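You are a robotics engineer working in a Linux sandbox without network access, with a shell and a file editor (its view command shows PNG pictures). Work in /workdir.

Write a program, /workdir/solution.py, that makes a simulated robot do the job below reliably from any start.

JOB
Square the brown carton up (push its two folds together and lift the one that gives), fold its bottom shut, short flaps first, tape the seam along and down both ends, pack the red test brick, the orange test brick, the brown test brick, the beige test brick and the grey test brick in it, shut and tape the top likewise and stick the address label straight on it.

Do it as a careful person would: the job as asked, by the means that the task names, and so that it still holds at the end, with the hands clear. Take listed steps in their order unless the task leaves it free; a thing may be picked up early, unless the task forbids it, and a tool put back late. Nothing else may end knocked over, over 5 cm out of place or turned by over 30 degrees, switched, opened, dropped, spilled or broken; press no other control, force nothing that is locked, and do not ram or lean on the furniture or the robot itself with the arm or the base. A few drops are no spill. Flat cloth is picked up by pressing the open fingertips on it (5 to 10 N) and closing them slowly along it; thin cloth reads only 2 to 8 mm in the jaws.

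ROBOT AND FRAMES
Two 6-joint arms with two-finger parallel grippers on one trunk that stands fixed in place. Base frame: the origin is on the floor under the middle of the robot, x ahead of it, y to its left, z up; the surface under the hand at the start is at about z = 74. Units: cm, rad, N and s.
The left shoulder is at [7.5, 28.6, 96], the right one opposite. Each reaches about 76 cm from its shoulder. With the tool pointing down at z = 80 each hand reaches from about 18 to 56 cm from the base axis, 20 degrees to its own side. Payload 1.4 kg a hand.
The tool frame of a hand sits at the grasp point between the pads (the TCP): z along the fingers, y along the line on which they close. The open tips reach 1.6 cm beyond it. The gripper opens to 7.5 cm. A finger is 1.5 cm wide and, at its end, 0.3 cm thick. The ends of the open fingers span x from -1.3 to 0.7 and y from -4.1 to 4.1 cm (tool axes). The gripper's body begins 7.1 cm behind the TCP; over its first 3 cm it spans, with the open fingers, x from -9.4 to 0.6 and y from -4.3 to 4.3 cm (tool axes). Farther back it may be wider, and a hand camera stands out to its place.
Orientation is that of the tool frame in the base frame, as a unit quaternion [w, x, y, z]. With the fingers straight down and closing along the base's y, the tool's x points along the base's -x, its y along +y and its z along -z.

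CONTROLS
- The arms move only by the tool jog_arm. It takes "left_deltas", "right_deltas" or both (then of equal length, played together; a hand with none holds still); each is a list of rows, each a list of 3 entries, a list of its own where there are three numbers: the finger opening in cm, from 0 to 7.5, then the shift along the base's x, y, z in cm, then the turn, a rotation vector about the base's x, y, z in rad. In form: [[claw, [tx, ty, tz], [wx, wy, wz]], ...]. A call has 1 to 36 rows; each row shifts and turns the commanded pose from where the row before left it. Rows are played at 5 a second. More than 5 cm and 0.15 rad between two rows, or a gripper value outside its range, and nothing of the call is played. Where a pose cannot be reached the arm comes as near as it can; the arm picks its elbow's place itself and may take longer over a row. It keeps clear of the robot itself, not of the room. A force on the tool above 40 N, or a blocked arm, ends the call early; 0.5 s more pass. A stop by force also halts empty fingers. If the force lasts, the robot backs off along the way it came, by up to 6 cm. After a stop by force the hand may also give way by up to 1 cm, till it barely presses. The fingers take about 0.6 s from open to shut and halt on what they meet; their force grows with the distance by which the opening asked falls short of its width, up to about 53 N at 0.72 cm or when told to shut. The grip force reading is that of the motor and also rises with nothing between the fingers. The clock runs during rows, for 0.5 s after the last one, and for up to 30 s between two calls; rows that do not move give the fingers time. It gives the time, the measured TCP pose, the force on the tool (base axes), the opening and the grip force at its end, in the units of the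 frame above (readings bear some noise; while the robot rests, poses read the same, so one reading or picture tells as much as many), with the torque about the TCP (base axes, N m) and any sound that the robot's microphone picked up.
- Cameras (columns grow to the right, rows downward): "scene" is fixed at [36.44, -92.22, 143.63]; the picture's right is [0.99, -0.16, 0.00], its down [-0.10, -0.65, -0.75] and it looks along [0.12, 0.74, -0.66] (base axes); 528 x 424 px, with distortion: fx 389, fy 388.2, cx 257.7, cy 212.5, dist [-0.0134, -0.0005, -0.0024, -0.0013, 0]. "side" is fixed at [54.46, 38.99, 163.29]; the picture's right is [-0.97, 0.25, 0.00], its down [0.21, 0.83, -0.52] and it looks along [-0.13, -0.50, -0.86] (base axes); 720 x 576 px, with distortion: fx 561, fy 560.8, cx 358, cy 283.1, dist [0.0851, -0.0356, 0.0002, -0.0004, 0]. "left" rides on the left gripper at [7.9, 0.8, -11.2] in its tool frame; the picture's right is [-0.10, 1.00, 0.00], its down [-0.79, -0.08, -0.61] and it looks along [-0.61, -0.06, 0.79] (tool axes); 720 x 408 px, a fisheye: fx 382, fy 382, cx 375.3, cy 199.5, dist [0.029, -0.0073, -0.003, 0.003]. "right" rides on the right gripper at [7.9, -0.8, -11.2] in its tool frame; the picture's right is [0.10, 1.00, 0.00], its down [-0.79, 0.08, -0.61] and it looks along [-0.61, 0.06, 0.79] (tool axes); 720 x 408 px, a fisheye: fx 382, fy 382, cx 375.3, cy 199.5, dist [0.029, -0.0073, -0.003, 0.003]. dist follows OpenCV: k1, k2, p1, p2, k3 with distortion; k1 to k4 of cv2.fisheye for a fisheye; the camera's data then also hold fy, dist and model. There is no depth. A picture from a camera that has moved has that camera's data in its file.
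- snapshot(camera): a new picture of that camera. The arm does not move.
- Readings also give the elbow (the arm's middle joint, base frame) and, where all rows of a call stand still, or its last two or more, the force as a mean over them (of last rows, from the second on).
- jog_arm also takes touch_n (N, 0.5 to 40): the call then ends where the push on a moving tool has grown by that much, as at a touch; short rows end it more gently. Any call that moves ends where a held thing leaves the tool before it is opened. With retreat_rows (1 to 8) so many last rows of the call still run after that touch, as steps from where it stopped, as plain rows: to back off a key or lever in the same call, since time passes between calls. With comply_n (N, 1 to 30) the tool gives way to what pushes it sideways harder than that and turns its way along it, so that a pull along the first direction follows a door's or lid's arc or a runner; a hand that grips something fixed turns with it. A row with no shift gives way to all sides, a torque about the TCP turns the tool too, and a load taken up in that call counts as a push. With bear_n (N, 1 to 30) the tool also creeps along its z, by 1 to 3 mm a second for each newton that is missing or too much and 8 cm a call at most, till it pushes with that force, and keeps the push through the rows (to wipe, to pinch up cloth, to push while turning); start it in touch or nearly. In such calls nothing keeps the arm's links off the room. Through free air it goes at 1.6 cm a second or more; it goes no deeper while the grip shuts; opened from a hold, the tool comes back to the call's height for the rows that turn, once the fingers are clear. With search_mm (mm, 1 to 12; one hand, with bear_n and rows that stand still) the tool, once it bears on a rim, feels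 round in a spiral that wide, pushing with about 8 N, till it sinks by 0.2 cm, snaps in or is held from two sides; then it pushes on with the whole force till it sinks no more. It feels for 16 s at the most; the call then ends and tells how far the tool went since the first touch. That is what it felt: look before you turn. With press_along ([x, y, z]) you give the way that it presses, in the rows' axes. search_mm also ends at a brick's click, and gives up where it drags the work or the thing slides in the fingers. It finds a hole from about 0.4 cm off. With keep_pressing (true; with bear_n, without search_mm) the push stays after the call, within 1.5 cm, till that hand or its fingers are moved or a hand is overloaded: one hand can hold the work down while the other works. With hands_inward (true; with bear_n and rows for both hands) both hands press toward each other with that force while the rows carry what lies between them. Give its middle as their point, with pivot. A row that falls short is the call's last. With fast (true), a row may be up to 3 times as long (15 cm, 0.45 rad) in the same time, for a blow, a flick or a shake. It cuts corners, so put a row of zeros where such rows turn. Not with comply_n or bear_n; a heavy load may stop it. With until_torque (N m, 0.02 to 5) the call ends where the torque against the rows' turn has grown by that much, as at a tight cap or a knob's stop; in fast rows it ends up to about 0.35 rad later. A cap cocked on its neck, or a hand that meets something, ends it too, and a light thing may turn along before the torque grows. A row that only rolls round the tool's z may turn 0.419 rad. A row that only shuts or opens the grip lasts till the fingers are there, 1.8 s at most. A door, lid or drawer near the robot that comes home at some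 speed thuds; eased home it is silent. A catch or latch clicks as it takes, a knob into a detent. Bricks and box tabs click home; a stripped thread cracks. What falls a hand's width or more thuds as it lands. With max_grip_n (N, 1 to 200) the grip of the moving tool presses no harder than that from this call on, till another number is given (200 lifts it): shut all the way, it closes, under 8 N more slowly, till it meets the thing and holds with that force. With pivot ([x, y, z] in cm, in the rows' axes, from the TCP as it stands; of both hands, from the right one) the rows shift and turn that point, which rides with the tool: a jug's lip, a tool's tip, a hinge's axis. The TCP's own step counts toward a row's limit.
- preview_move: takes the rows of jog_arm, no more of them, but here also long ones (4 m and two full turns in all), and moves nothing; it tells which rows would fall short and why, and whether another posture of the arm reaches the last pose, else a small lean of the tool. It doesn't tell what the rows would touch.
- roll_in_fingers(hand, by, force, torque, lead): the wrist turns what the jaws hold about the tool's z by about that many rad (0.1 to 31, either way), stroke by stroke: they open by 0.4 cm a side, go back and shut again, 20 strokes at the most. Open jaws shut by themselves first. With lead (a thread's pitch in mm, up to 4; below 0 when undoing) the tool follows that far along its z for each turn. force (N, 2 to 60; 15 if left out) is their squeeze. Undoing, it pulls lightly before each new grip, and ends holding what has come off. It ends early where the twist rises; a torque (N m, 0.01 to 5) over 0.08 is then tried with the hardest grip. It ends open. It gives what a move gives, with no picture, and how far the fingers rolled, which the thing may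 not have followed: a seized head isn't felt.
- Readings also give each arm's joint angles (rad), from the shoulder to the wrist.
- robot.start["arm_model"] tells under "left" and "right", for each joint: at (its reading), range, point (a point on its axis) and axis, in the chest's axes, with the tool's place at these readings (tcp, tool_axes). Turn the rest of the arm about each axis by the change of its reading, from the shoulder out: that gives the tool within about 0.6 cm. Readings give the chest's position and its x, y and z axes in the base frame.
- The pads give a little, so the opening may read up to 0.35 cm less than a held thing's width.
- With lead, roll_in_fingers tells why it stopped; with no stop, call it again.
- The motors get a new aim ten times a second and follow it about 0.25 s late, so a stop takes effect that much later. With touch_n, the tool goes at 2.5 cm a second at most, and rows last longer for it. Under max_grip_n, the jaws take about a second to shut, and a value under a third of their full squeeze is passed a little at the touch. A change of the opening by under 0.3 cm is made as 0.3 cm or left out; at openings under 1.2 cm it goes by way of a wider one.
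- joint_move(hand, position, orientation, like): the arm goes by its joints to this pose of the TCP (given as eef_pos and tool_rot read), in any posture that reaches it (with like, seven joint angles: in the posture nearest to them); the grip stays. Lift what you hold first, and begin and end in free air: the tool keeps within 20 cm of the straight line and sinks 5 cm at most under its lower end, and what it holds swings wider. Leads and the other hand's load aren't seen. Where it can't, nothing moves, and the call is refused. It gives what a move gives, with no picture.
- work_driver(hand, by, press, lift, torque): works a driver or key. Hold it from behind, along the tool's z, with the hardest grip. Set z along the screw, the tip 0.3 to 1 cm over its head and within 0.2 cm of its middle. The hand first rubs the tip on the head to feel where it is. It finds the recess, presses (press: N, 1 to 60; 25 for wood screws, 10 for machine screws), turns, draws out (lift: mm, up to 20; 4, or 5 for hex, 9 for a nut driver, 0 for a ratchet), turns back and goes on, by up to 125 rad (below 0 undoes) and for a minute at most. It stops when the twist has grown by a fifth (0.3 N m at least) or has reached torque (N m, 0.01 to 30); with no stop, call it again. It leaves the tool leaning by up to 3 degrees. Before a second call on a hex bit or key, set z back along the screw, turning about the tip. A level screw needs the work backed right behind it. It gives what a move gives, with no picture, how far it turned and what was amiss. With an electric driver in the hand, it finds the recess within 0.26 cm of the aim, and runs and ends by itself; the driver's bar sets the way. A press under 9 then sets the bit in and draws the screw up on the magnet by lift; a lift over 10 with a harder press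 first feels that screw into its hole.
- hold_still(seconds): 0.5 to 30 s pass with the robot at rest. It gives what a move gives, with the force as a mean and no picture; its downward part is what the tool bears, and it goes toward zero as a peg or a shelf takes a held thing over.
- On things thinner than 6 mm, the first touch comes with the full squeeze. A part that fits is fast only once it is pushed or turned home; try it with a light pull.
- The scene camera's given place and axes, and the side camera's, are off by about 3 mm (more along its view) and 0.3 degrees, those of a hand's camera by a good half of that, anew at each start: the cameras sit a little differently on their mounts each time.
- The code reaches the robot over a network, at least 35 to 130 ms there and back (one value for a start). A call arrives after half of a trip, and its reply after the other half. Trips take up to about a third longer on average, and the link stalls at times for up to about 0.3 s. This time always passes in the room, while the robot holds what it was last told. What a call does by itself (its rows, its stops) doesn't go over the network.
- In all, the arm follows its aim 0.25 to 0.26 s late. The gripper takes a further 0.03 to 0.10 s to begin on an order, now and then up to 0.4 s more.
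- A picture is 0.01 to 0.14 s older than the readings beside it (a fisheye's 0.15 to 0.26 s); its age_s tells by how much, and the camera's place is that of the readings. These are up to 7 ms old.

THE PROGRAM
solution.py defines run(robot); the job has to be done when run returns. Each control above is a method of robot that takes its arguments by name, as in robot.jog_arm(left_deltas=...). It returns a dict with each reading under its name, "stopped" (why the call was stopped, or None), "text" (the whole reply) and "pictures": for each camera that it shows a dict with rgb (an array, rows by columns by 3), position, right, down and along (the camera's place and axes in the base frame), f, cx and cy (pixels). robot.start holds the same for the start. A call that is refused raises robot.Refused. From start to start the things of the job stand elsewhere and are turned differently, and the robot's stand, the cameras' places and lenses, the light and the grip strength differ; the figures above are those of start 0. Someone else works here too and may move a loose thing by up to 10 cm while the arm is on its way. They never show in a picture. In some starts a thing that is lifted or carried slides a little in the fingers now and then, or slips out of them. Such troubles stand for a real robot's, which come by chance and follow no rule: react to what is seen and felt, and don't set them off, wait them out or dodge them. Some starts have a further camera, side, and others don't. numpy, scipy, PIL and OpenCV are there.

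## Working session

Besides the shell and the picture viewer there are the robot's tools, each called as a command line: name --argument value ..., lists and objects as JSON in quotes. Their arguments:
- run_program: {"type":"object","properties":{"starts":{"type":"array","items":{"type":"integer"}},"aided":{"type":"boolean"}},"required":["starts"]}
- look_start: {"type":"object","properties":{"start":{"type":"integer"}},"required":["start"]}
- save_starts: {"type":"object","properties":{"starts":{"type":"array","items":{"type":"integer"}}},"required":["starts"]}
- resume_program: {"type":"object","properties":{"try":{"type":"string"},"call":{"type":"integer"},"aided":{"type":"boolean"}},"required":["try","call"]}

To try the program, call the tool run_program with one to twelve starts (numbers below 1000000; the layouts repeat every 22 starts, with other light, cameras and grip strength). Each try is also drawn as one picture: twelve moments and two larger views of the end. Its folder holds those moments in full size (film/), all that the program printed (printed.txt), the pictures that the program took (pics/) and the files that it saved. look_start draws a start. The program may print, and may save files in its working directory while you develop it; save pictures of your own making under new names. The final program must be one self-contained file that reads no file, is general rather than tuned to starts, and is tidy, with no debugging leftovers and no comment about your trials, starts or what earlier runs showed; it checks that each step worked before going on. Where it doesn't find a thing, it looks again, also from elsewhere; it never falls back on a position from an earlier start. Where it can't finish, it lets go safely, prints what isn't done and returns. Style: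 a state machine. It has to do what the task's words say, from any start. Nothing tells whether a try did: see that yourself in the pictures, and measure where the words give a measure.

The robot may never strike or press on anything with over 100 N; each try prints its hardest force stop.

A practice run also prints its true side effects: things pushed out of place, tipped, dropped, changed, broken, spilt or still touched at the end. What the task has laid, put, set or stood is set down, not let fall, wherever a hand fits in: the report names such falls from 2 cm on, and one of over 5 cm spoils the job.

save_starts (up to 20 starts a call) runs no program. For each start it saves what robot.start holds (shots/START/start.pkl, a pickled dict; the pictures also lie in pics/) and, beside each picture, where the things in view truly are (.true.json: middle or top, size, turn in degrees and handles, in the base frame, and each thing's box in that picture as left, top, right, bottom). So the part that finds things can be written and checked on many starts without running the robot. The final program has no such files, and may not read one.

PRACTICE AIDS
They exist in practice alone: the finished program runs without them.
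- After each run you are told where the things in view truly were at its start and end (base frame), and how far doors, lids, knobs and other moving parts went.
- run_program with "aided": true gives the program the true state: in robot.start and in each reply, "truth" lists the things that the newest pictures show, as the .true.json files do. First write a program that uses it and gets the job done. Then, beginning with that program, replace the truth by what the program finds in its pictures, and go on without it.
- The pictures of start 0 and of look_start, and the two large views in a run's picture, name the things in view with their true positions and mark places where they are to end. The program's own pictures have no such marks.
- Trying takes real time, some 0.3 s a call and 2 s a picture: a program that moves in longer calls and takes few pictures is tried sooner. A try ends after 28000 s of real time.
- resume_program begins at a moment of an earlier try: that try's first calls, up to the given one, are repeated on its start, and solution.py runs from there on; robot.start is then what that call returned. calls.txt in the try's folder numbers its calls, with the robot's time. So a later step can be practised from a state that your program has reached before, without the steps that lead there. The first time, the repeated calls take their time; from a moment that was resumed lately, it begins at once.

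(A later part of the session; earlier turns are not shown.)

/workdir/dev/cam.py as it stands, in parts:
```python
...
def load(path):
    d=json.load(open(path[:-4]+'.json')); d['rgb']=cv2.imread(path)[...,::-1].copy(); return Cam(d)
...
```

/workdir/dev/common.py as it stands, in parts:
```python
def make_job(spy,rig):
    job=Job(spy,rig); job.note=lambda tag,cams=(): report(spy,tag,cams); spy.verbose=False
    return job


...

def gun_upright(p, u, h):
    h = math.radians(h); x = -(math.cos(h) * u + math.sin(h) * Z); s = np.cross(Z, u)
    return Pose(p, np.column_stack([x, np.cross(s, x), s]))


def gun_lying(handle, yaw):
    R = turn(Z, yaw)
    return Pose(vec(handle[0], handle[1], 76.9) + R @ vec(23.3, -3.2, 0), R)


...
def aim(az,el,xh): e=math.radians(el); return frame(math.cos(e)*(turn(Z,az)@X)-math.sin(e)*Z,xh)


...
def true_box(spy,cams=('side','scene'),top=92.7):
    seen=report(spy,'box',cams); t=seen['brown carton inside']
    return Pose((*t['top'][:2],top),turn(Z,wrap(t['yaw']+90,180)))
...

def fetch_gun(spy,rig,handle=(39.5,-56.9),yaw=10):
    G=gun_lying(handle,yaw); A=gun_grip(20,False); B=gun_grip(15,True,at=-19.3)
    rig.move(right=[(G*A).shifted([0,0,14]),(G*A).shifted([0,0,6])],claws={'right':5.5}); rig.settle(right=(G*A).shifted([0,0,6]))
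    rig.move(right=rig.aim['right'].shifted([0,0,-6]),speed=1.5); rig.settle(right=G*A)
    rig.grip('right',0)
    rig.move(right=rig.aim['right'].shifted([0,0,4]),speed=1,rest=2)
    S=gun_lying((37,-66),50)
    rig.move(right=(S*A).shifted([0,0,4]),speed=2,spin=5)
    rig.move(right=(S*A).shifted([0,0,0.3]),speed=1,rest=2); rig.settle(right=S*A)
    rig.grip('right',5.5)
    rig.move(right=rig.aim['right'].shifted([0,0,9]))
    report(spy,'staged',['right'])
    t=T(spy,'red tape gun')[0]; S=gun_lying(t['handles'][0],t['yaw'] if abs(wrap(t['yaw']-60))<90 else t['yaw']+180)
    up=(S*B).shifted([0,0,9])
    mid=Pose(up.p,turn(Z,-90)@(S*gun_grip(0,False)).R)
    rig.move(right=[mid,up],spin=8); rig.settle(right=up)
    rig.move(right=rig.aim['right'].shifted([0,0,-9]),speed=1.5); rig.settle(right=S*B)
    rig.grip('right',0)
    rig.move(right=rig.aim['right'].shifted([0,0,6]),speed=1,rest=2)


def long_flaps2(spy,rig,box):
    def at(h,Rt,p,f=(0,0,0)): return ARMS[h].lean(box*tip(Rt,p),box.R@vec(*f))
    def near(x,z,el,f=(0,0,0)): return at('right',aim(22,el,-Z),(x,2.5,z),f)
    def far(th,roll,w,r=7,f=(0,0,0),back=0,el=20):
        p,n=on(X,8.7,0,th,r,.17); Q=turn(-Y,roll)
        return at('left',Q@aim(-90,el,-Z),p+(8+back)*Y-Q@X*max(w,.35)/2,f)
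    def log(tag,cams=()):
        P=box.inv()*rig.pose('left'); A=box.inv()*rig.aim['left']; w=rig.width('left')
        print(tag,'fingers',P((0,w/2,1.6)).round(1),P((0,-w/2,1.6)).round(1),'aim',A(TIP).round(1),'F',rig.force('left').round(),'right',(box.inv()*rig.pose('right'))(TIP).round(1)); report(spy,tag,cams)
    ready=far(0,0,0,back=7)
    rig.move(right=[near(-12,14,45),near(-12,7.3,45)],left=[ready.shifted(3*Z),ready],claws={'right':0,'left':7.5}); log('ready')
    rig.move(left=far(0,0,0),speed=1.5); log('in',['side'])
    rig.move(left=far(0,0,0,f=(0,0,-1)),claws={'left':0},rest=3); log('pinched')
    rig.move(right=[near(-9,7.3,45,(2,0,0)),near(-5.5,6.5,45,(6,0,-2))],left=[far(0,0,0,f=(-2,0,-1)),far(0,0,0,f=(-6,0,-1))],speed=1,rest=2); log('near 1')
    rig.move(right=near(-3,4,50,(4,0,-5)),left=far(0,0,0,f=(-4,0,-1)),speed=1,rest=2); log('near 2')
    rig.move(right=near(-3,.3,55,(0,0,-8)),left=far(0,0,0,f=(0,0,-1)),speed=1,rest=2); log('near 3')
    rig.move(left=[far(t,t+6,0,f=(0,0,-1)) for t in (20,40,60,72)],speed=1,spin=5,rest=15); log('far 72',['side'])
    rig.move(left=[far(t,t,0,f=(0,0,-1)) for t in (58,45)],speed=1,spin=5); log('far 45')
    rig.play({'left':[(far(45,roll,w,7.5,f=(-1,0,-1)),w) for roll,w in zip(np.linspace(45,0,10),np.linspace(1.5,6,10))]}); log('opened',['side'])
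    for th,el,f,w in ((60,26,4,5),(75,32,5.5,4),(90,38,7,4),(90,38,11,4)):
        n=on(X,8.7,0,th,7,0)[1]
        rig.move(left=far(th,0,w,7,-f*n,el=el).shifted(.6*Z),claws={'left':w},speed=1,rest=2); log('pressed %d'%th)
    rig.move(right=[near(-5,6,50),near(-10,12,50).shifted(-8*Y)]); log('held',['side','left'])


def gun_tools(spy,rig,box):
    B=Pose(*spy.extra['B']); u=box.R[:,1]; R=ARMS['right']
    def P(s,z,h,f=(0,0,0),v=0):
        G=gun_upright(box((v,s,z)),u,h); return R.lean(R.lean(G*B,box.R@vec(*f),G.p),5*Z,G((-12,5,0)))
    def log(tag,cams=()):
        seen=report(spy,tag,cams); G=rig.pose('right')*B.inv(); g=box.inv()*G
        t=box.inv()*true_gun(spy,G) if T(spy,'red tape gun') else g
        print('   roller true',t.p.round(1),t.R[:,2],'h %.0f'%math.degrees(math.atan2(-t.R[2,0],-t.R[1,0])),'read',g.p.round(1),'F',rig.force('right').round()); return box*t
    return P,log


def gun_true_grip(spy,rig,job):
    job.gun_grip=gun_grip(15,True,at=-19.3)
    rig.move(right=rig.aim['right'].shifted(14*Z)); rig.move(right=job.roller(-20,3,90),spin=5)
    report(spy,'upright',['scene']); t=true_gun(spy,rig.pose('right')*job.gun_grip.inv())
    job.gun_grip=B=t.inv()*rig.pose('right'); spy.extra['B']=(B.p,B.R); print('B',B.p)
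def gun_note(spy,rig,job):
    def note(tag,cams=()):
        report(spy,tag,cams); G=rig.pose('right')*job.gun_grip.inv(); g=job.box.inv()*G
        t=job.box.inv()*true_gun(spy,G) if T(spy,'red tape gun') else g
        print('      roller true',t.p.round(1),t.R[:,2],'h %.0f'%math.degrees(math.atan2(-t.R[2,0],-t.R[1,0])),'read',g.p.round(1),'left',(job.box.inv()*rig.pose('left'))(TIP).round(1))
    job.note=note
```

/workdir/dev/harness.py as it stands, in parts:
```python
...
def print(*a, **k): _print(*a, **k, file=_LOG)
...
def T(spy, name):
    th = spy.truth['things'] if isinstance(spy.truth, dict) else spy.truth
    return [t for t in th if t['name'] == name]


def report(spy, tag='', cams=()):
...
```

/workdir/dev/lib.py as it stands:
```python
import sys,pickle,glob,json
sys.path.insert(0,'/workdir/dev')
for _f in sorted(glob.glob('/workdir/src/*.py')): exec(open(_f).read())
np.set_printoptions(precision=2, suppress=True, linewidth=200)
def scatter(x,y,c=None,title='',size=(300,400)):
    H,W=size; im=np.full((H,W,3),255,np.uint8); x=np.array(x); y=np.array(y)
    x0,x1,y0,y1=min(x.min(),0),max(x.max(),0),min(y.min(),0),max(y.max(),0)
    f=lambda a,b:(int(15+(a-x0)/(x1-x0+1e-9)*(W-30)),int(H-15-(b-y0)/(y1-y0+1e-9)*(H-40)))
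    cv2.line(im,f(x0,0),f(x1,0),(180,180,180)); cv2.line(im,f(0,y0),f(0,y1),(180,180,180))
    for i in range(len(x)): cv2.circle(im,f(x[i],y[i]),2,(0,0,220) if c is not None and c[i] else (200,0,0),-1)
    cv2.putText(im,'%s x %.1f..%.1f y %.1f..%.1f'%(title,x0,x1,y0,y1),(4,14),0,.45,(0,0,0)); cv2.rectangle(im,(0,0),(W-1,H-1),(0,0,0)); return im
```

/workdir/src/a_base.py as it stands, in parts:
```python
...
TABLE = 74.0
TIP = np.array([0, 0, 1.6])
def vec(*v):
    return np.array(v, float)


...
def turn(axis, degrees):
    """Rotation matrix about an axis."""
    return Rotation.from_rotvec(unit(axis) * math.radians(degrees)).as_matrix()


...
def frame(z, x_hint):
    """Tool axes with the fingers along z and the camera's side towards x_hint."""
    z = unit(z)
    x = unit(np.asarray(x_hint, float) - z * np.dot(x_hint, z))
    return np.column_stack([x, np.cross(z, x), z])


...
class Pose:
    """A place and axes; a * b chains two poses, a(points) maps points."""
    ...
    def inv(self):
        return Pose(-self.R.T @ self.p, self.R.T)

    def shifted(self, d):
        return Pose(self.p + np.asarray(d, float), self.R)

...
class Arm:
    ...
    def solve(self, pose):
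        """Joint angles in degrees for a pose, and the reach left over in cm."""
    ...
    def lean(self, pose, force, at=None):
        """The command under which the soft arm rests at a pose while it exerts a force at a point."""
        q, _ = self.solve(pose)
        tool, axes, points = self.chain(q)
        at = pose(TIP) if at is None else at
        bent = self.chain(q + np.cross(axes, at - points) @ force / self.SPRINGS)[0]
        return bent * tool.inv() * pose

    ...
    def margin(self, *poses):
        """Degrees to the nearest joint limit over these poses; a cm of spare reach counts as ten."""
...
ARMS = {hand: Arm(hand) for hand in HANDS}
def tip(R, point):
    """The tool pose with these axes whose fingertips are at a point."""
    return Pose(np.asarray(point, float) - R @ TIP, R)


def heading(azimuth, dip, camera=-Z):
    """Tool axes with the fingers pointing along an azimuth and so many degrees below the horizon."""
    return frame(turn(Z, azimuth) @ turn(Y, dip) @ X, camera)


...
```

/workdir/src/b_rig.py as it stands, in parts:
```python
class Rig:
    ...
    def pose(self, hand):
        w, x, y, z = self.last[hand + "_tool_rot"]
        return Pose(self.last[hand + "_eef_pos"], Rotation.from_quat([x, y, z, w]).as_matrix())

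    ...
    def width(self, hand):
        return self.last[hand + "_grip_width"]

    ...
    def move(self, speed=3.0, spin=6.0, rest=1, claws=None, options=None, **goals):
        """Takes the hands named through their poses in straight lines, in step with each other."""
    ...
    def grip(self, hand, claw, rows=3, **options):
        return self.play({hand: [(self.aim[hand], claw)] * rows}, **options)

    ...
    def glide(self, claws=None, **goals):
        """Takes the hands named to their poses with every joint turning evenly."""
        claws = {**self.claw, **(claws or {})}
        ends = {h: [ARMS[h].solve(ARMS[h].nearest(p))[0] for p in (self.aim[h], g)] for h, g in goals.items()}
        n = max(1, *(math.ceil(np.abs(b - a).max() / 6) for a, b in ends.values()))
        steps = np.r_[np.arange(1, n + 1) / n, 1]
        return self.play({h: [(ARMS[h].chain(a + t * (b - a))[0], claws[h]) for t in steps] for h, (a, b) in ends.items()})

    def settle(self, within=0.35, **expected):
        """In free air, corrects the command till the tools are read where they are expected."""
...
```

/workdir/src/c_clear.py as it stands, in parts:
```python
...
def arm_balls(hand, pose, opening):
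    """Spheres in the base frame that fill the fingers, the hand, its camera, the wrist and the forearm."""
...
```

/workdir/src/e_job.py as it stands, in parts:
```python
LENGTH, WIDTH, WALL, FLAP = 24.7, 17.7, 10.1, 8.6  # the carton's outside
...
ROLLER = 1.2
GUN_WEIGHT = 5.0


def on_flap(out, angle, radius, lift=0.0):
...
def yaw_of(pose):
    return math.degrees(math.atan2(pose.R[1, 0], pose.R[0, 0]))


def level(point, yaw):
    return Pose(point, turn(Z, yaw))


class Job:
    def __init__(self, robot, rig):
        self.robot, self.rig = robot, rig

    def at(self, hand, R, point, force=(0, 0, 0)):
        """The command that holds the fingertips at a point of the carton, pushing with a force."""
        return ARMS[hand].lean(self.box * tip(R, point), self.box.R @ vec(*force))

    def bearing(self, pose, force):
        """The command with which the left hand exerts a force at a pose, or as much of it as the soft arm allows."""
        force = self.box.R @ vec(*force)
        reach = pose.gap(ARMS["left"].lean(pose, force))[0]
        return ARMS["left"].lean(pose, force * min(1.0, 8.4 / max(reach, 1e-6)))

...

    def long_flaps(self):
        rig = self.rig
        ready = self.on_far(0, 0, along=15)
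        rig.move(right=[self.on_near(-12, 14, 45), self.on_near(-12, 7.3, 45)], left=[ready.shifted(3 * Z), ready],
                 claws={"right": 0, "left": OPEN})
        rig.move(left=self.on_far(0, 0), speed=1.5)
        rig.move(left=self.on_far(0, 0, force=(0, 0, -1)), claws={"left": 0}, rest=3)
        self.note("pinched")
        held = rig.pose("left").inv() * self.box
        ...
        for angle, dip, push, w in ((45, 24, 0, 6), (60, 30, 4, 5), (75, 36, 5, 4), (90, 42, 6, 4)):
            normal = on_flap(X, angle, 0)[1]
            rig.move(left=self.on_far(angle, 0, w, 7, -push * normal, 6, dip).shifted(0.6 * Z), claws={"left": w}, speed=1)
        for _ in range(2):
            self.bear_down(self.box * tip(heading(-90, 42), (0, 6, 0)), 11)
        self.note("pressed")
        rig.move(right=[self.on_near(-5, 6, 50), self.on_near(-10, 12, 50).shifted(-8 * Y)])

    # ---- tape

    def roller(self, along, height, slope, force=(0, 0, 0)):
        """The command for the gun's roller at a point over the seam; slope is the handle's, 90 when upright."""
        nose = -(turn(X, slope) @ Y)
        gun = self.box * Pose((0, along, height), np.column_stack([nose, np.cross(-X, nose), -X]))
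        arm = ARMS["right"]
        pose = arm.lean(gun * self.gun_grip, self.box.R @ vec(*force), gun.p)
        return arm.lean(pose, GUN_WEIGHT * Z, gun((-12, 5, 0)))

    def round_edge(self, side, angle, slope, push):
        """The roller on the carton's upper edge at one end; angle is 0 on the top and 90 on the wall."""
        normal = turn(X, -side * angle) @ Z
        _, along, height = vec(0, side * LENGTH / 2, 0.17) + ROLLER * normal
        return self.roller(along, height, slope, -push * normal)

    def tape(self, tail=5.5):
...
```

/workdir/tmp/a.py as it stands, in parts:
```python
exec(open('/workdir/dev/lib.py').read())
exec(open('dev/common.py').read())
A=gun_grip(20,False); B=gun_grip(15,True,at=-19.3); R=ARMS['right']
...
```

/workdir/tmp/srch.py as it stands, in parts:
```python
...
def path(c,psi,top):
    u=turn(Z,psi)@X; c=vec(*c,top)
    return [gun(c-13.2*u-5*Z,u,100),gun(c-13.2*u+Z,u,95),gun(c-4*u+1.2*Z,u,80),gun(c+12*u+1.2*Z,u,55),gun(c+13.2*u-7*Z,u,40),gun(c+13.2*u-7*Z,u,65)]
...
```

```bash
cd /workdir; python3 - <<'E'
s=open('src/e_job.py').read()
s=s.replace('''GUN_WEIGHT = 5.0
''','''GUN_WEIGHT = 5.0
HANDLE, BALANCE = vec(-23.3, 3.2, 0), vec(-12, 5, 0)  # in the gun's frame: x towards the roller, y towards the roll
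''')
s=s.replace('''class Job:
''','''def gun_lying(x, y, yaw):
    """The gun on its side with the middle of its handle at a place on the table."""
    return Pose(vec(x, y, TABLE + 2.9) - turn(Z, yaw) @ HANDLE, turn(Z, yaw))


CARRY = Pose((-20.3, 3.2, -0.4), frame(turn(Y, -20) @ -Z, -X))  # grips on the gun: camera away from the roller
WORK = Pose((-19.3, 3.2, -0.4), frame(turn(Y, -15) @ -Z, X))  # and towards it
STAGE = gun_lying(36, -63, 35)  # where both grips are within reach


class Job:
''')
s=s.replace('''    # ---- tape

''','''    # ---- the gun

    def with_gun(self, gun):
        """The command under which the right hand carries the gun at a pose."""
        return ARMS["right"].lean(gun * self.gun_grip, GUN_WEIGHT * Z, gun(BALANCE))

    def take_gun(self, gun, grip):
        rig, hold = self.rig, gun * grip
        rig.glide(right=hold.shifted(8 * Z), claws={"right": 6})
        rig.settle(right=hold.shifted(8 * Z))
        rig.move(right=hold, speed=1.5, rest=2)
        rig.grip("right", 0)
        self.gun_grip = grip
        rig.move(right=[self.with_gun(gun), self.with_gun(gun.shifted(5 * Z))], speed=1)

    def lay_gun(self, gun):
        rig = self.rig
        rig.glide(right=self.with_gun(gun.shifted(5 * Z)))
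        rig.settle(right=gun.shifted(5 * Z) * self.gun_grip)
        rig.move(right=[self.with_gun(gun.shifted(0.5 * Z)), gun * self.gun_grip], speed=0.7, rest=2)
        rig.grip("right", 6)
        rig.move(right=rig.aim["right"].shifted(8 * Z), speed=2)

    # ---- tape

''')
s=s.replace("gun((-12, 5, 0)))","gun(BALANCE))")
open('src/e_job.py','w').write(s)
s=open('dev/common.py').read()
import re
# drop superseded helpers
for name in ('gun_lying','long_flaps','fetch_gun','long_flaps2','gun_tools','pinch','on','gun_upright'):
    s=re.sub(r'\ndef %s\(.*?(?=\ndef |\Z)'%name,'',s,flags=re.S)
s+='''
def seen_gun(spy,cams=('right',)):
    report(spy,'gun',cams); t=T(spy,'red tape gun')[0]; h=t['handles'][0]; d=np.array(t['centre'])-h
    return gun_lying(h[0],h[1],math.degrees(math.atan2(d[1],d[0]))-10.3)
'''
open('dev/common.py','w').write(s)
E
grep -n "^def " dev/common.py
dev/x 49 75 <<'E'
def experiment(spy, rig):
    job=make_job(spy,rig); job.box=level((41.2,-26.0,92.7),19)
    job.rest=job.box*tip(heading(-90,42),(0,6,0)); job.rest=job.rest.shifted((rig.pose('left')(TIP)-job.rest(TIP))*Z)
    job.take_gun(gun_lying(39.5,-56.9,10),CARRY); print('w',rig.width('right'))
    job.lay_gun(STAGE)
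    g=seen_gun(spy); print('staged',g.p,yaw_of(g),STAGE.p)
    job.take_gun(g,WORK); print('w',rig.width('right'))
    job.box=true_box(spy); print(job.box.p,yaw_of(job.box))
    gun_true_grip(spy,rig,job); spy.extra['rest']=(job.rest.p,job.rest.R); gun_note(spy,rig,job); job.note('start')
    print('CALL',spy.n)
    job.tape()
E
```

```text
3:def make_job(spy,rig):
8:def gun_grip(g, nose_side, at=-20.3, dz=-0.4):
13:def show(spy, name):
17:def true_gun(spy, guess):
28:def aim(az,el,xh): e=math.radians(el); return frame(math.cos(e)*(turn(Z,az)@X)-math.sin(e)*Z,xh)
31:def true_box(spy,cams=('side','scene'),top=92.7):
34:def gun_true_grip(spy,rig,job):
39:def gun_note(spy,rig,job):
46:def seen_gun(spy,cams=('right',)):
built e48
```

resume_program --try "049_start4" --call 75 --aided true

```text
start 4: the program ran to its end; ended at 285 s after 56 calls; force stops 0; side effects: carton gun is still touched; picture: runs/050_start4/film.png
truly, at the start (base frame, cm): brown carton middle [47.0, -11.5, 74.2], turned -90.0 degrees; test brick middle [41.1, 32.6, 75.6], turned -29.0 degrees; brown carton inside top [42.5, -11.5, 82.8], turned -90.0 degrees; test brick middle [56.7, 25.4, 75.6], turned 179.0 degrees; test brick middle [41.7, 8.1, 75.6], turned 173.0 degrees; test brick middle [36.0, 24.0, 75.6], turned 2.0 degrees; test brick middle [38.1, 16.0, 75.6], turned 20.0 degrees; address label middle [58.5, 13.0, 81.5], turned -90.0 degrees; brown carton left bottom flap middle [38.0, -8.0, 74.9], turned to 0.0 degrees (shut 90.0, open 0.0); brown carton front bottom flap middle [37.6, -11.5, 74.2], turned to 0.0 degrees (shut 90.0, open 0.0); brown carton left wall middle [47.0, -8.0, 74.9], turned to 2.0 degrees (shut 90.0, open 0.0); brown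 carton back bottom flap middle [37.6, -28.5, 75.2], turned to 0.0 degrees (shut 90.0, open 0.0); brown carton right bottom flap middle [38.0, -32.0, 74.5], turned to -0.0 degrees (shut 90.0, open 0.0); brown carton left top flap middle [56.0, -8.0, 74.9], turned to 0.0 degrees (shut 90.0, open 0.0); brown carton back wall middle [47.0, -28.5, 75.2], turned to 178.0 degrees (shut 90.0, open 0.0); label feeder middle [61.1, 13.0, 77.7], turned -90.0 degrees
truly, at the end (base frame, cm): brown carton middle [32.3, -28.6, 87.6], turned -72.0 degrees; test brick middle [41.1, 32.6, 75.6], turned -29.0 degrees; brown carton inside top [40.5, -25.9, 92.1], turned -72.0 degrees; test brick middle [56.7, 25.4, 75.6], turned 179.0 degrees; test brick middle [41.7, 8.1, 75.6], turned 173.0 degrees; test brick middle [36.0, 24.0, 75.6], turned 2.0 degrees; test brick middle [38.1, 16.0, 75.6], turned 20.0 degrees; address label middle [58.5, 13.0, 81.5], turned -90.0 degrees; red tape gun middle [34.3, -6.3, 115.3], turned -80.0 degrees; label feeder middle [61.1, 13.0, 77.7], turned -90.0 degrees; brown carton left bottom flap middle [38.2, -18.5, 92.3], turned to 90.0 degrees (shut 90.0, open 0.0); brown carton left wall middle [36.9, -14.4, 87.6], turned to 89.6 degrees (shut 90.0, open 0.0); brown carton back bottom flap middle [44.7, -24.7, 92.7], turned to 90.3 degrees (shut 90.0, open 0.0); brown carton front bottom flap middle [36.4, -27.2, 92.7], turned to 90.3 degrees (shut 90.0, open 0.0); brown carton back wall middle [48.9, -23.4, 87.6], turned to 90.4 degrees (shut 90.0, open 0.0); brown carton right bottom flap middle [43.0, -33.5, 92.3], turned to 90.0 degrees (shut 90.0, open 0.0)
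truly, parts that move: brown carton left bottom flap turns from 90 (shut) to 0 (open) degrees: 0 at the start, 0 to 90 on the way, 90 at the end; brown carton front bottom flap turns from 90 (shut) to 0 (open) degrees: 0 at the start, 0 to 90.3 on the way, 90.3 at the end; brown carton left wall turns from 90 (shut) to 0 (open) degrees: 2 at the start, 2 to 89.6 on the way, 89.6 at the end; brown carton back bottom flap turns from 90 (shut) to 0 (open) degrees: 0 at the start, 0 to 90.3 on the way, 90.3 at the end; brown carton right bottom flap turns from 90 (shut) to 0 (open) degrees: -0 at the start, -0 to 90.1 on the way, 90 at the end; brown carton left top flap turns from 90 (shut) to 0 (open) degrees: 0 at the start, 0 to 0 on the way, 0 at the end; brown carton back wall turns from 90 (shut) to 0 (open) degrees: 178 at the start, 90.4 to 178 on the way, 90.4 at the end; brown carton right wall turns from 90 (shut) to 0 (open) degrees: 89.4 at the start, 89.3 to 89.4 on the way, 89.3 at the end
```

```bash
cd /workdir; dev/o 200 | sed 's/kbf.*carton/carton/'; ls $(dev/l)/pics | grep png | tr '\n' ' '
```

```text
w 2.18
   TRUE gun carton [32.6, -29.0, 87.6] yaw -72.0 tilt 90; pe gun [42.9, -56.1, 76.9] yaw 32.0 tilt 0
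staged [ 57.33 -52.82  76.9 ] 32.13622978853499 [ 56.92 -52.26  76.9 ]
w 2.18
   TRUE box carton [32.6, -29.0, 87.6] yaw -72.0 tilt 90; pe gun [43.1, -55.8, 81.9] yaw 30.0 tilt 2
[ 40.8 -26.2  92.7] 18.0
   TRUE upright carton [32.6, -29.0, 87.6] yaw -72.0 tilt 90; pe gun [48.4, -49.7, 109.8] yaw 53.0 tilt 94
B [-19.45   2.97  -0.87]
   TRUE start carton [32.6, -29.0, 87.6] yaw -72.0 tilt 90; pe gun [48.4, -49.7, 109.8] yaw 53.0 tilt 94
      roller true [  0.4 -19.1   3.4] [-0.99 -0.09 -0.07] h 93 read [  0.5 -19.1   3.4] left [0.3 5.6 1.1]
CALL 97
   TRUE on wall carton [32.6, -29.0, 87.6] yaw -72.0 tilt 90; pe gun [47.8, -47.0, 100.2] yaw 104.0 tilt 91
      roller true [  0.5 -13.9  -4.9] [-1.   -0.   -0.02] h 104 read [  0.2 -13.5  -5. ] left [0.2 4.8 1.1]
   TRUE wall up carton [32.3, -28.6, 87.6] yaw -72.0 tilt 90; pe gun [46.6, -43.8, 105.7] yaw 109.0 tilt 90
      roller true [-0.1 -8.8  1.9] [-1.   -0.02 -0.  ] h 112 read [-0.5 -8.6  1.7] left [0.2 4.8 1.1]
   TRUE edge carton [32.3, -28.6, 87.6] yaw -72.0 tilt 90; pe gun [45.2, -39.8, 108.4] yaw -75.0 tilt 90
      roller true [  0.1 -10.1   1.5] [-1.    0.03  0.  ] h 87 read [ -0.2 -10.3   1.6] left [0.4 5.5 1.1]
   TRUE half carton [32.3, -28.6, 87.6] yaw -72.0 tilt 90; pe gun [42.2, -31.1, 108.9] yaw -74.0 tilt 90
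      roller true [-0.1 -3.4  1.5] [-1.    0.04  0.  ] h 77 read [-0.2 -2.7  1.8] left [0.4 5.6 1.1]
   TRUE hold carton [32.3, -28.6, 87.6] yaw -72.0 tilt 90; pe gun [42.2, -31.1, 108.9] yaw -74.0 tilt 90
      roller true [-0.2 -3.4  1.5] [-1.    0.02  0.  ] h 77 read [-0.2 -2.6  1.8] left [6.3 7.8 0.9]
   TRUE top carton [32.4, -28.6, 87.6] yaw -72.0 tilt 90; pe gun [36.1, -9.6, 105.3] yaw -72.0 tilt 90
      roller true [0.6 7.2 1.7] [-1.    0.01  0.  ] h 28 read [-0.6  8.7  0.6] left [6.3 7.8 0.9]
   TRUE edge carton [32.4, -28.6, 87.6] yaw -72.0 tilt 90; pe gun [36.1, -9.6, 105.3] yaw -72.0 tilt 90
      roller true [0.6 7.2 1.7] [-1.    0.01  0.  ] h 28 read [-0.6  8.8  0.6] left [6.3 7.8 0.9]
   TRUE down carton [32.4, -28.6, 87.6] yaw -72.0 tilt 90; pe gun [33.7, -3.9, 98.0] yaw -77.0 tilt 86
      roller true [-1.6  9.2  1.5] [-0.99  0.1   0.07] h -4 read [-3.9  9.7 -0.1] left [6.3 7.8 0.9]
   TRUE free carton [32.4, -28.6, 87.6] yaw -72.0 tilt 90; pe gun [33.7, -2.3, 98.2] yaw -75.0 tilt 86
      roller true [-0.3 10.7  1.5] [-1.    0.04  0.07] h -4 read [-2.7 11.2 -0. ] left [18.2 43.1  5.1]
   TRUE tilt 45 carton [32.4, -28.6, 87.6] yaw -72.0 tilt 90; pe gun [35.0, -9.0, 105.0] yaw -75.0 tilt 90
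      roller true [-0.7  8.   1.5] [-1.    0.05  0.  ] h 27 read [-1.8  9.5  0.2] left [18.2 43.1  5.1]
   TRUE tilt 60 carton [32.5, -28.5, 87.6] yaw -72.0 tilt 90; pe gun [36.4, -13.3, 107.7] yaw -75.0 tilt 91
      roller true [-0.5  7.4  1.6] [-1.    0.08 -0.02] h 46 read [-0.   9.4  0.6] left [18.2 43.1  5.1]
   TRUE tilt 72 carton [32.6, -28.3, 87.8] yaw -72.0 tilt 90; pe gun [38.4, -14.1, 109.1] yaw -54.0 tilt 98
      roller true [ 3.5 11.9  1.8] [-0.99  0.04 -0.14] h 69 read [ 4.1 13.8  1.8] left [18.2 43.1  5.1]
   TRUE cut carton [32.3, -28.6, 87.6] yaw -72.0 tilt 90; pe gun [35.0, -8.3, 101.8] yaw -84.0 tilt 86
      roller true [-1.  18.1 -5.6] [-1.    0.03  0.07] h 68 read [-0.2 20.1 -5.5] left [18.2 43.2  5.1]
   TRUE up carton [32.3, -28.6, 87.6] yaw -72.0 tilt 90; pe gun [34.3, -6.3, 115.3] yaw -80.0 tilt 87
      roller true [-0.9 18.3  8.1] [-1.    0.04  0.05] h 60 read [-0.3 19.9  8. ] left [18.2 43.2  5.1]
116_right.png 123_side.png 124_scene.png 128_scene.png 132_scene.png 134_scene.png 136_scene.png 138_scene.png 142_scene.png 145_scene.png 147_scene.png 149_scene.png 152_left.png 154_left.png 156_left.png 159_left.png 161_left.png 163_left.png 
```

```bash
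cd /workdir; cat dev/crop.py; P=runs/050_start4/pics; dev/crop.py 40,-26,96 26 4 380 $P/132_scene.png $P/134_scene.png $P/136_scene.png $P/138_scene.png $P/142_scene.png $P/145_scene.png $P/147_scene.png $P/149_scene.png; sed -n 97,140p runs/050_start4/calls.txt | tr '\n' ';'
```

```text
#!/usr/bin/env python3
# usage: crop.py x,y,z halfsize_cm cols tile_px files...   (crops each picture about a 3D point)
import sys; sys.path.insert(0,'/workdir/dev')
from cam import *
import os
P=np.array([float(v) for v in sys.argv[1].split(',')]); half=float(sys.argv[2]); cols=int(sys.argv[3]); W=int(sys.argv[4]); tiles=[]
for f in sys.argv[5:]:
    c=load(f); u=c.proj(P); r=half*c.K[0,0]/np.linalg.norm(P-c.p); s=W/(2*r)*(-1 if c.fish else 1)
    M=np.array([[s,0,W/2-s*u[0]],[0,s,W*.4-s*u[1]]])
    t=cv2.warpAffine(c.rgb[...,::-1].copy(),M,(W,int(W*.8)),flags=cv2.INTER_CUBIC)
    cv2.putText(t,os.path.basename(f)[:-4],(3,12),0,.45,(0,255,255)); tiles.append(t)
while len(tiles)%cols: tiles.append(np.zeros_like(tiles[0]))
cv2.imwrite('/workdir/tmp/s.png',np.vstack([np.hstack(tiles[i:i+cols]) for i in range(0,len(tiles),cols)]))
97 220.9 s snapshot;98 222.8 s jog_arm;99 224.2 s jog_arm;100 226.9 s jog_arm;101 227.0 s snapshot;102 231.1 s jog_arm;103 231.2 s snapshot;104 234.6 s jog_arm;105 234.8 s snapshot;106 239.8 s jog_arm;107 240.0 s snapshot;108 243.4 s jog_arm;109 245.4 s jog_arm;110 247.5 s jog_arm;111 247.6 s snapshot;112 253.3 s jog_arm;113 257.7 s jog_arm;114 257.8 s snapshot;115 258.7 s jog_arm;116 258.9 s snapshot;117 265.6 s jog_arm;118 265.7 s snapshot;119 268.6 s jog_arm;120 272.8 s jog_arm;121 272.9 s snapshot;122 275.8 s jog_arm;123 275.9 s snapshot;124 277.9 s jog_arm;125 278.1 s snapshot;126 279.9 s jog_arm;127 280.0 s snapshot;128 282.7 s jog_arm;129 282.8 s snapshot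;130 284.6 s jog_arm;131 284.8 s snapshot;
```

View /workdir/tmp/s.png

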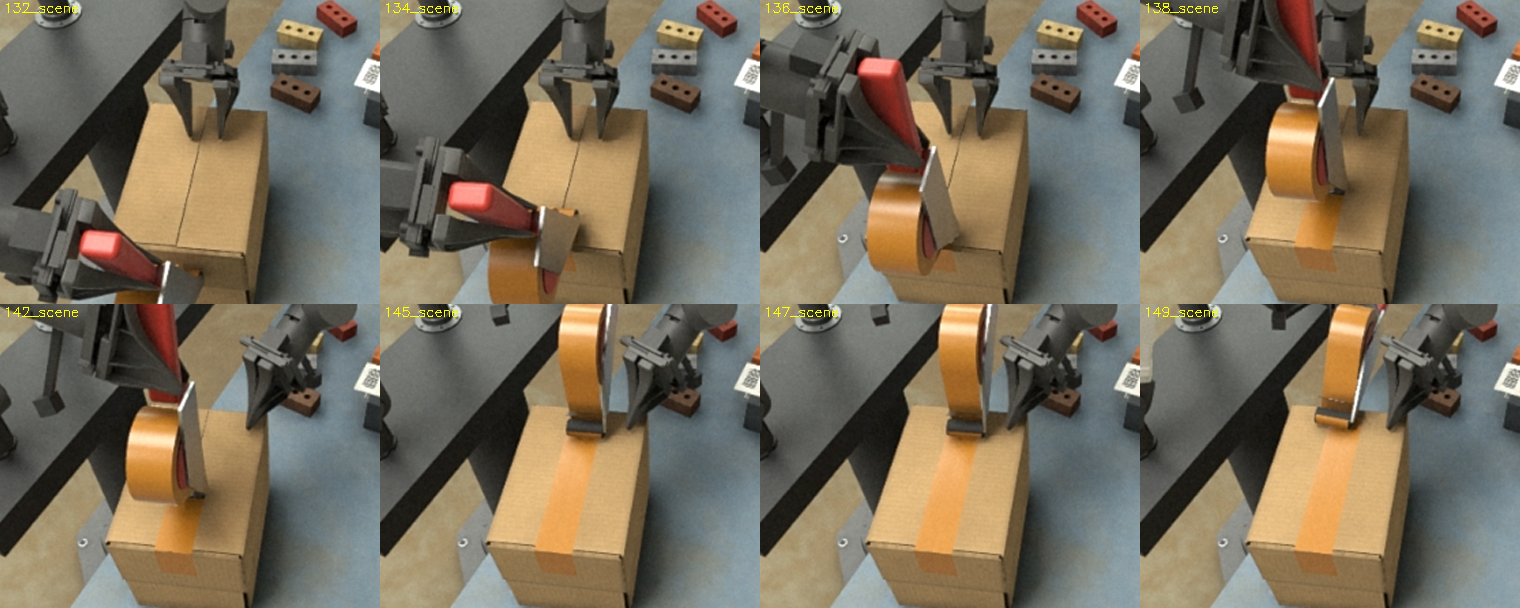

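```bash
cd /workdir; grep -n "^#" runs/050_start4/log.txt | tail -20 | cut -c1-260; cat > tmp/a.py <<'E'
import sys; sys.path.insert(0,'dev')
from lib import *
import pickle
m,saved=pickle.load(open('runs/050_start4/ckpt.pkl','rb'))
box=level((40.8,-26.2,92.7),18)
for n in (100,102,104,106,112,113,115,117,119,122,124,126):
    st=pickle.loads(saved[n]); L=st['last']; B=Pose(*st['extra']['B'])
    q=np.degrees(np.delete(L['right_joint angles'],2))
    g=box.inv()*Pose(*st['sent']['right'])*B.inv()
    print(n,'read',q.round(),'sent',ARMS['right'].solve(Pose(*st['sent']['right']))[0].round(),g.p.round(1),'h %.0f'%math.degrees(math.atan2(-g.R[2,0],-g.R[1,0])),'F',(box.R.T@L['right_wrist_force']).round(),L['stopped'],[l[:150] for l in L['text'].split('\n') if not l.startswith(('time','left_','right_','chest','stops')) and l.strip()])
E
python3 tmp/a.py
```

```text
30:#98 t223 jog r p[ 48.8 -48.4 105.8] F[ 0.  1. -2.] w2.18 stops so far: 2, the hardest at 40 N
31:#99 t224 jog r p[ 48.3 -46.4 106. ] F[ 3. -5. -2.] w2.18 stops so far: 2, the hardest at 40 N
32:#100 t227 jog l p[ 39.1 -20.4  94.9] F[-4.  6.  8.] w4.00 | r p[ 48.2 -46.1 105.8] F[ 4. -7. -2.] w2.18 stops so far: 2, the hardest at 40 N
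35:#102 t231 jog r p[ 47.4 -43.6 111.3] F[ 4. -4. -3.] w2.18 heard: rip, rip // stops so far: 2, the hardest at 40 N
38:#104 t235 jog l p[ 39.  -19.7  94.9] F[ 1. -2.  8.] w4.00 | r p[ 45.3 -37.8 113.9] F[ 3. -2.  6.] w2.18 heard: rip, rip // stops so far: 2, the hardest at 40 N
41:#106 t240 jog r p[ 41.9 -28.1 114.2] F[ 1. -2.  7.] w2.18 heard: rip, rip, rip // stops so far: 2, the hardest at 40 N
44:#108 t243 jog l p[ 44.8 -15.5  96.7] F[-8.  4. -1.] w4.00 stops so far: 2, the hardest at 40 N
45:#109 t245 jog l p[ 44.7 -15.6  94.5] F[ 0. -1.  6.] w0.00 stops so far: 2, the hardest at 40 N
46:#110 t248 jog l p[ 44.6 -15.4  94.2] F[-4.  2.  9.] w0.00 stops so far: 2, the hardest at 40 N
49:#112 t253 jog r p[ 37.8 -14.  111.6] F[ 1. -2.  7.] w2.18 heard: rip, rip, rip // stops so far: 2, the hardest at 40 N
50:#113 t258 jog r p[ 34.3  -4.3 107. ] F[-1. -5.  1.] w2.18 right hand out of reach, approached as far as the arm can: row 19 (row 19: the arm would meet the other arm; short by 0.3 cm and 0.0 rad) // heard: rip, rip // stops so far: 2, the hardest at 40 N
53:#115 t259 jog l p[ 44.7 -15.4  94.2] F[-3.  2.  9.] w0.00 | r p[ 34.3  -4.3 107. ] F[-0. -4.  2.] w2.18 right hand out of reach, approached as far as the arm can: row 1 (row 1: the arm would meet the other arm; short by 0.4 cm and 0.017 rad) // stops so far
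56:#117 t266 jog r p[31.8  0.9 96.6] F[-1. -4.  5.] w2.18 heard: rip // stops so far: 2, the hardest at 40 N
59:#119 t269 jog l p[ 44.6 -15.4  94.6] F[-5.  3. -1.] w0.00 | r p[31.6  2.5 97. ] F[ 0. -4.  5.] w2.18 heard: rip // stops so far: 2, the hardest at 40 N
60:#120 t273 jog l p[44.2 21.8 98.5] F[5. 0. 0.] w0.00 stops so far: 2, the hardest at 40 N
63:#122 t276 jog r p[ 33.5  -3.8 106.6] F[0. 2. 6.] w2.20 heard: rip, rip // stops so far: 2, the hardest at 40 N
66:#124 t278 jog r p[ 35.3  -8.6 110.7] F[ 1.  2. 10.] w2.23 stops so far: 2, the hardest at 40 N
69:#126 t280 jog r p[ 37.1 -10.8 113.9] F[-1.  1.  7.] w2.21 heard: rip // stops so far: 2, the hardest at 40 N
72:#128 t283 jog r p[ 34.4  -4.5 106.8] F[-0. -5. -7.] w2.18 heard: snap // stops so far: 2, the hardest at 40 N
75:#130 t285 jog r p[ 33.6  -2.4 119.8] F[-0. -6. -8.] w2.18 stops so far: 2, the hardest at 40 N
100 read [-37.   6. 106.   8.  38. -14.] sent [-36.   5. 106.  10.  32.  -8.] [ 0.4 -8.2 -2.5] h 112 F [ 0. -7. -3.] None ["left joints allow a turn about the tool's z of: [1.745, -2.269]", "right joints allow a turn about the tool's z of: [2.269, -1.92]"]
102 read [-36.   5.  94.  24.  34. -10.] sent [-36.   3.  93.  22.  32.  -8.] [ 0.6 -8.2  4.2] h 111 F [ 3. -5. -3.] None ["right joints allow a turn about the tool's z of: [2.269, -1.92]", 'heard: rip, rip']
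104 read [-23. -14. 108.  18.  55. -20.] sent [-23. -14. 109.  17.  58. -23.] [ -0.5 -12.7   1.1] h 84 F [ 2. -2.  6.] None ["left joints allow a turn about the tool's z of: [1.745, -2.269]", "right joints allow a turn about the tool's z of: [2.443, -1.571]", 'heard: rip, rip']
106 read [  1. -28. 119.  16.  81. -18.] sent [  1. -27. 120.  21.  81. -16.] [-3.5 -0.9 -1.5] h 83 F [ 1. -2.  7.] None ["right joints allow a turn about the tool's z of: [2.443, -1.745]", 'heard: rip, rip, rip']
112 read [ 48. -23. 127.   2. 133. -29.] sent [ 48. -22. 128.   3. 131. -25.] [-0.2  5.1 -1.2] h 57 F [-0. -2.  7.] None ["right joints allow a turn about the tool's z of: [2.443, -1.571]", 'heard: rip, rip, rip']
113 read [ 68.  -2. 126. -14. 156. -42.] sent [ 68.  -1. 126. -21. 154. -40.] [ 1.6 11.7 -0.7] h 42 F [-2. -4.  1.] None ['right hand out of reach, approached as far as the arm can: row 19 (row 19: the arm would meet the other arm; short by 0.3 cm and 0.0 rad)', "right joints allow a turn about the tool's z of: [2.618, -1.396]", 'heard: rip, rip']
115 read [ 68.  -2. 126. -14. 156. -42.] sent [ 68.  -0. 125. -21. 155. -40.] [ 1.6 11.9 -0.7] h 41 F [-2. -4.  2.] None ['right hand out of reach, approached as far as the arm can: row 1 (row 1: the arm would meet the other arm; short by 0.4 cm and 0.017 rad)', "left joints allow a turn about the tool's z of: [1.222, 0.0]", "right joints allow a turn about the tool's z of: [2.618, -1.396]"]
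117 read [ 75.  30. 123. -43. 172. -72.] sent [ 75.  34. 122. -60. 171. -75.] [-2.  11.8 -3.6] h 14 F [-2. -4.  5.] None ["right joints allow a turn about the tool's z of: [3.142, -0.873]", 'heard: rip']
119 read [ 76.  31. 122. -48. 171. -76.] sent [ 77.  34. 120. -61. 167. -74.] [ 0.3 14.4 -4.2] h 17 F [-1. -4.  5.] None ["left joints allow a turn about the tool's z of: [1.396, -2.793]", "right joints allow a turn about the tool's z of: [3.142, -0.873]", 'heard: rip']
122 read [ 70.   1. 123. -12. 161. -38.] sent [ 69.   2. 124. -17. 158. -31.] [ 0.5 13.6 -3.1] h 46 F [1. 1. 6.] None ["right joints allow a turn about the tool's z of: [2.618, -1.571]", 'heard: rip, rip']
124 read [ 61. -14. 125.  -5. 151. -26.] sent [ 61. -12. 126.  -7. 146. -18.] [ 1.3 13.9 -3. ] h 61 F [ 1.  1. 10.] None ["right joints allow a turn about the tool's z of: [2.269, -1.745]"]
126 read [ 51. -24. 127.  -6. 134. -12.] sent [ 52. -21. 129.  -3. 134.  -9.] [ 2.3 14.4 -2.2] h 74 F [-1.  1.  7.] None ["right joints allow a turn about the tool's z of: [2.094, -1.92]", 'heard: rip']
```

```bash
cd /workdir; cat > tmp/a.py <<'E'
import sys; sys.path.insert(0,'dev')
from lib import *
import pickle
def near(L,R,wl,wr):
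    a=arm_balls('left',L,wl); b=arm_balls('right',R,wr)
    d=np.linalg.norm(a[:,None,:3]-b[None,:,:3],axis=2)-a[:,None,3]-b[None,:,3]
    i,j=np.unravel_index(d.argmin(),d.shape); n=len(a)
    return round(d.min(),1),i-n,j-n,L.inv()(a[i,:3]).round(1),R.inv()(b[j,:3]).round(1)
for run,ns in (('050',(112,113,115,117,119)),('046',(50,51,53,54,55))):
  m,saved=pickle.load(open(f'runs/{run}_start4/ckpt.pkl','rb'))
  for n in ns:
    st=pickle.loads(saved[n]); L=st['last']
    rd=lambda h: Pose(L[h+'_eef_pos'],Rotation.from_quat(np.roll(L[h+'_tool_rot'],-1)).as_matrix())
    print(run,n,'other arm' in L['text'],'sent',near(Pose(*st['sent']['left']),Pose(*st['sent']['right']),st['claw']['left'],L['right_grip_width']),'read',near(rd('left'),rd('right'),st['claw']['left'],L['right_grip_width']))
E
python3 tmp/a.py
```

```text
050 112 False sent (np.float64(9.0), np.int64(-31), np.int64(-99), array([-7.9, -2.8, -8.6]), array([0.5, 1.2, 1.5])) read (np.float64(5.4), np.int64(-31), np.int64(-99), array([-7.9, -2.8, -8.6]), array([0.5, 1.2, 1.4]))
050 113 True sent (np.float64(2.6), np.int64(-3), np.int64(-33), array([ -8.2, -17.8, -30.1]), array([-8.1,  2.4, -7. ])) read (np.float64(4.4), np.int64(-4), np.int64(-32), array([ -9.8, -14.8, -27. ]), array([-8.1, -2.4, -7. ]))
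050 115 True sent (np.float64(2.5), np.int64(-3), np.int64(-33), array([ -8.2, -17.8, -30.1]), array([-8.1,  2.4, -7. ])) read (np.float64(4.4), np.int64(-4), np.int64(-32), array([ -9.8, -14.8, -27. ]), array([-8.1, -2.4, -7. ]))
050 117 False sent (np.float64(9.1), np.int64(-6), np.int64(-96), array([ -8.1,  -7.7, -23.6]), array([-1.1, -1.2,  1.4])) read (np.float64(11.1), np.int64(-1), np.int64(-8), array([-11.4, -25.1, -33. ]), array([ -6.6,  -7.2, -16.6]))
050 119 False sent (np.float64(11.0), np.int64(-1), np.int64(-8), array([-10.8, -25. , -33.4]), array([ -6.4,  -7.2, -16.6])) read (np.float64(11.0), np.int64(-1), np.int64(-8), array([-11. , -25.3, -32.9]), array([ -6.2,  -7.3, -16.6]))
046 50 False sent (np.float64(7.6), np.int64(-31), np.int64(-11), array([-7.9, -2.8, -8.6]), array([  8.6,  -0.8, -12.1])) read (np.float64(6.7), np.int64(-32), np.int64(-11), array([-8. , -1.4, -6.9]), array([  8.6,  -0.8, -12.1]))
046 51 True sent (np.float64(0.2), np.int64(-8), np.int64(-11), array([-11.9,   0.1, -16.6]), array([  8.6,  -0.8, -12.1])) read (np.float64(0.5), np.int64(-8), np.int64(-11), array([-11.9,   0.1, -16.6]), array([  8.6,  -0.8, -12.1]))
046 53 False sent (np.float64(-3.0), np.int64(-31), np.int64(-11), array([-7.9, -2.8, -8.6]), array([  8.6,  -0.8, -12.1])) read (np.float64(-2.5), np.int64(-31), np.int64(-11), array([-7.9, -2.8, -8.6]), array([  8.6,  -0.8, -12.1]))
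046 54 True sent (np.float64(-0.4), np.int64(-9), np.int64(-11), array([ -8.4,   0.1, -16.6]), array([  8.6,  -0.8, -12.1])) read (np.float64(0.4), np.int64(-9), np.int64(-11), array([ -8.4,   0.1, -16.6]), array([  8.6,  -0.8, -12.1]))
046 55 False sent (np.float64(2.0), np.int64(-31), np.int64(-11), array([-7.9, -2.8, -8.6]), array([  8.6,  -0.8, -12.1])) read (np.float64(1.9), np.int64(-31), np.int64(-11), array([-7.9, -2.8, -8.6]), array([  8.6,  -0.8, -12.1]))
```

```bash
cd /workdir; cat > tmp/a.py <<'E'
import sys,itertools; sys.path.insert(0,'dev')
from lib import *
def dist(a,b): return (np.linalg.norm(a[:,None,:3]-b[None,:,:3],axis=2)-a[:,None,3]-b[None,:,3]).min()
gb=[(-10.5+3.2*math.cos(t),6.1+3.2*math.sin(t),z,2.2) for t in np.linspace(0,6.28,10) for z in (-.8,.6)]+[(x,y,z,1.4) for x,y in ((0,0),(-2,1.5),(-4,0.5),(-7,0),(-11,0),(-14,1)) for z in (-1.7,1.4)]+[(x,3.2,0,1.8) for x in np.linspace(-17,-29,6)]
gb=np.array(gb)
job=Job(None,None); job.gun_grip=WORK
res=[]
for Wx,Wy,psi in ((42,-27,108),(45,-28,110),(45,-31,110),(45,-28,120),(45,-31,120)):
  job.box=level((Wx,Wy,92.7),psi-90); out=[]
  for top in (92.7,84.5): pass
  for h in (15,25,35,45):
    end=LENGTH/2+ROLLER; S=[]
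    for top in (92.7,84.5):
      job.box=level((Wx,Wy,top),psi-90)
      cmds=[job.roller(10,1.37,h+5,(0,1,-8)),job.round_edge(1,45,h,5),job.roller(end,0,h,(0,-4,0)),job.roller(end,-5,h,(0,-4,0))]
      real=[]
      for a,z,hh in ((10,1.37,h+5),(end,0,h),(end,-5,h)):
        nose=-(turn(X,hh)@Y); g=job.box*Pose((0,a,z),np.column_stack([nose,np.cross(-X,nose),-X])); b=gb.copy(); b[:,:3]=g(b[:,:3]); real.append(np.vstack([b,arm_balls('right',g*WORK,2.2)]))
      S.append((job.box,np.vstack([arm_balls('right',c,2.2) for c in cmds]),np.vstack(real),ARMS['right'].margin(*cmds)))
    best=None
    for v,u,az,dip in itertools.product((6.5,),(3,6,9),(-100,-115,-130,-145),(15,25,35,45)):
      sc=[]
      for box,rc,rr,mr in S:
        job.box=box; P=box*tip(heading(az,dip),(v,u,0.3)); 
        if ARMS['left'].margin(P)<8: sc.append((-9,0,0,0)); break
        C=job.bearing(P,(0,2,-9)); a=dist(arm_balls('left',C,0),rc); b=dist(arm_balls('left',P,0),rr); sc.append((min(a-3,b-.5),a,b,ARMS['left'].margin(P,C)))
      s=min(sc)
      if best is None or s[0]>best[0][0]: best=(s,u,az,dip)
    print(Wx,Wy,psi,'h',h,'right margin',[round(x[3]) for x in S],np.round(best[0],1),best[1:])
E
time python3 tmp/a.py
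```

```text
42 -27 108 h 15 right margin [12, 12] [ 0.6  3.6  2.  16.3] (9, -130, 15)
42 -27 108 h 25 right margin [15, 15] [ 0.5  3.6  1.  16.3] (9, -130, 15)
42 -27 108 h 35 right margin [19, 19] [-0.3  4.1  0.2 16.3] (9, -130, 15)
42 -27 108 h 45 right margin [25, 25] [ 1.8  6.1  2.3 17.3] (9, -130, 15)
45 -28 110 h 15 right margin [18, 13] [ 0.   3.   1.1 31.6] (9, -115, 15)
45 -28 110 h 25 right margin [21, 21] [-0.2  3.1  0.3 31.6] (9, -115, 15)
45 -28 110 h 35 right margin [25, 25] [-0.9  3.6 -0.4 31.6] (9, -115, 15)
45 -28 110 h 45 right margin [32, 32] [ 1.2  5.5  1.7 31.6] (9, -115, 15)
45 -31 110 h 15 right margin [20, 7] [ 0.3  3.3  1.1 33.9] (9, -115, 15)
45 -31 110 h 25 right margin [23, 20] [-0.1  3.   0.4 13.8] (9, -115, 25)
45 -31 110 h 35 right margin [28, 28] [-0.1  4.6  0.4 33.9] (9, -115, 15)
45 -31 110 h 45 right margin [35, 26] [ 1.8  6.   2.3 33.9] (9, -115, 15)
45 -28 120 h 15 right margin [21, -1] [ 3.8  6.8  4.3 28.5] (6, -130, 15)
45 -28 120 h 25 right margin [25, 13] [ 3.8  7.   4.3 28.5] (6, -130, 15)
45 -28 120 h 35 right margin [29, 21] [ 3.7  8.   4.2 28.5] (6, -130, 15)
45 -28 120 h 45 right margin [31, 19] [ 3.7  8.7  4.2 28.5] (6, -130, 15)
45 -31 120 h 15 right margin [18, -7] [ 3.8  7.1  4.3 17.5] (6, -130, 15)
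45 -31 120 h 25 right margin [22, 8] [ 3.8  7.6  4.3 17.5] (6, -130, 15)
45 -31 120 h 35 right margin [24, 14] [ 3.8  8.4  4.3 26.5] (6, -130, 15)
45 -31 120 h 45 right margin [27, 14] [ 3.7  9.1  4.2 26.5] (6, -130, 15)
real	0m4.424s
user	0m3.961s
sys	0m0.603s
```

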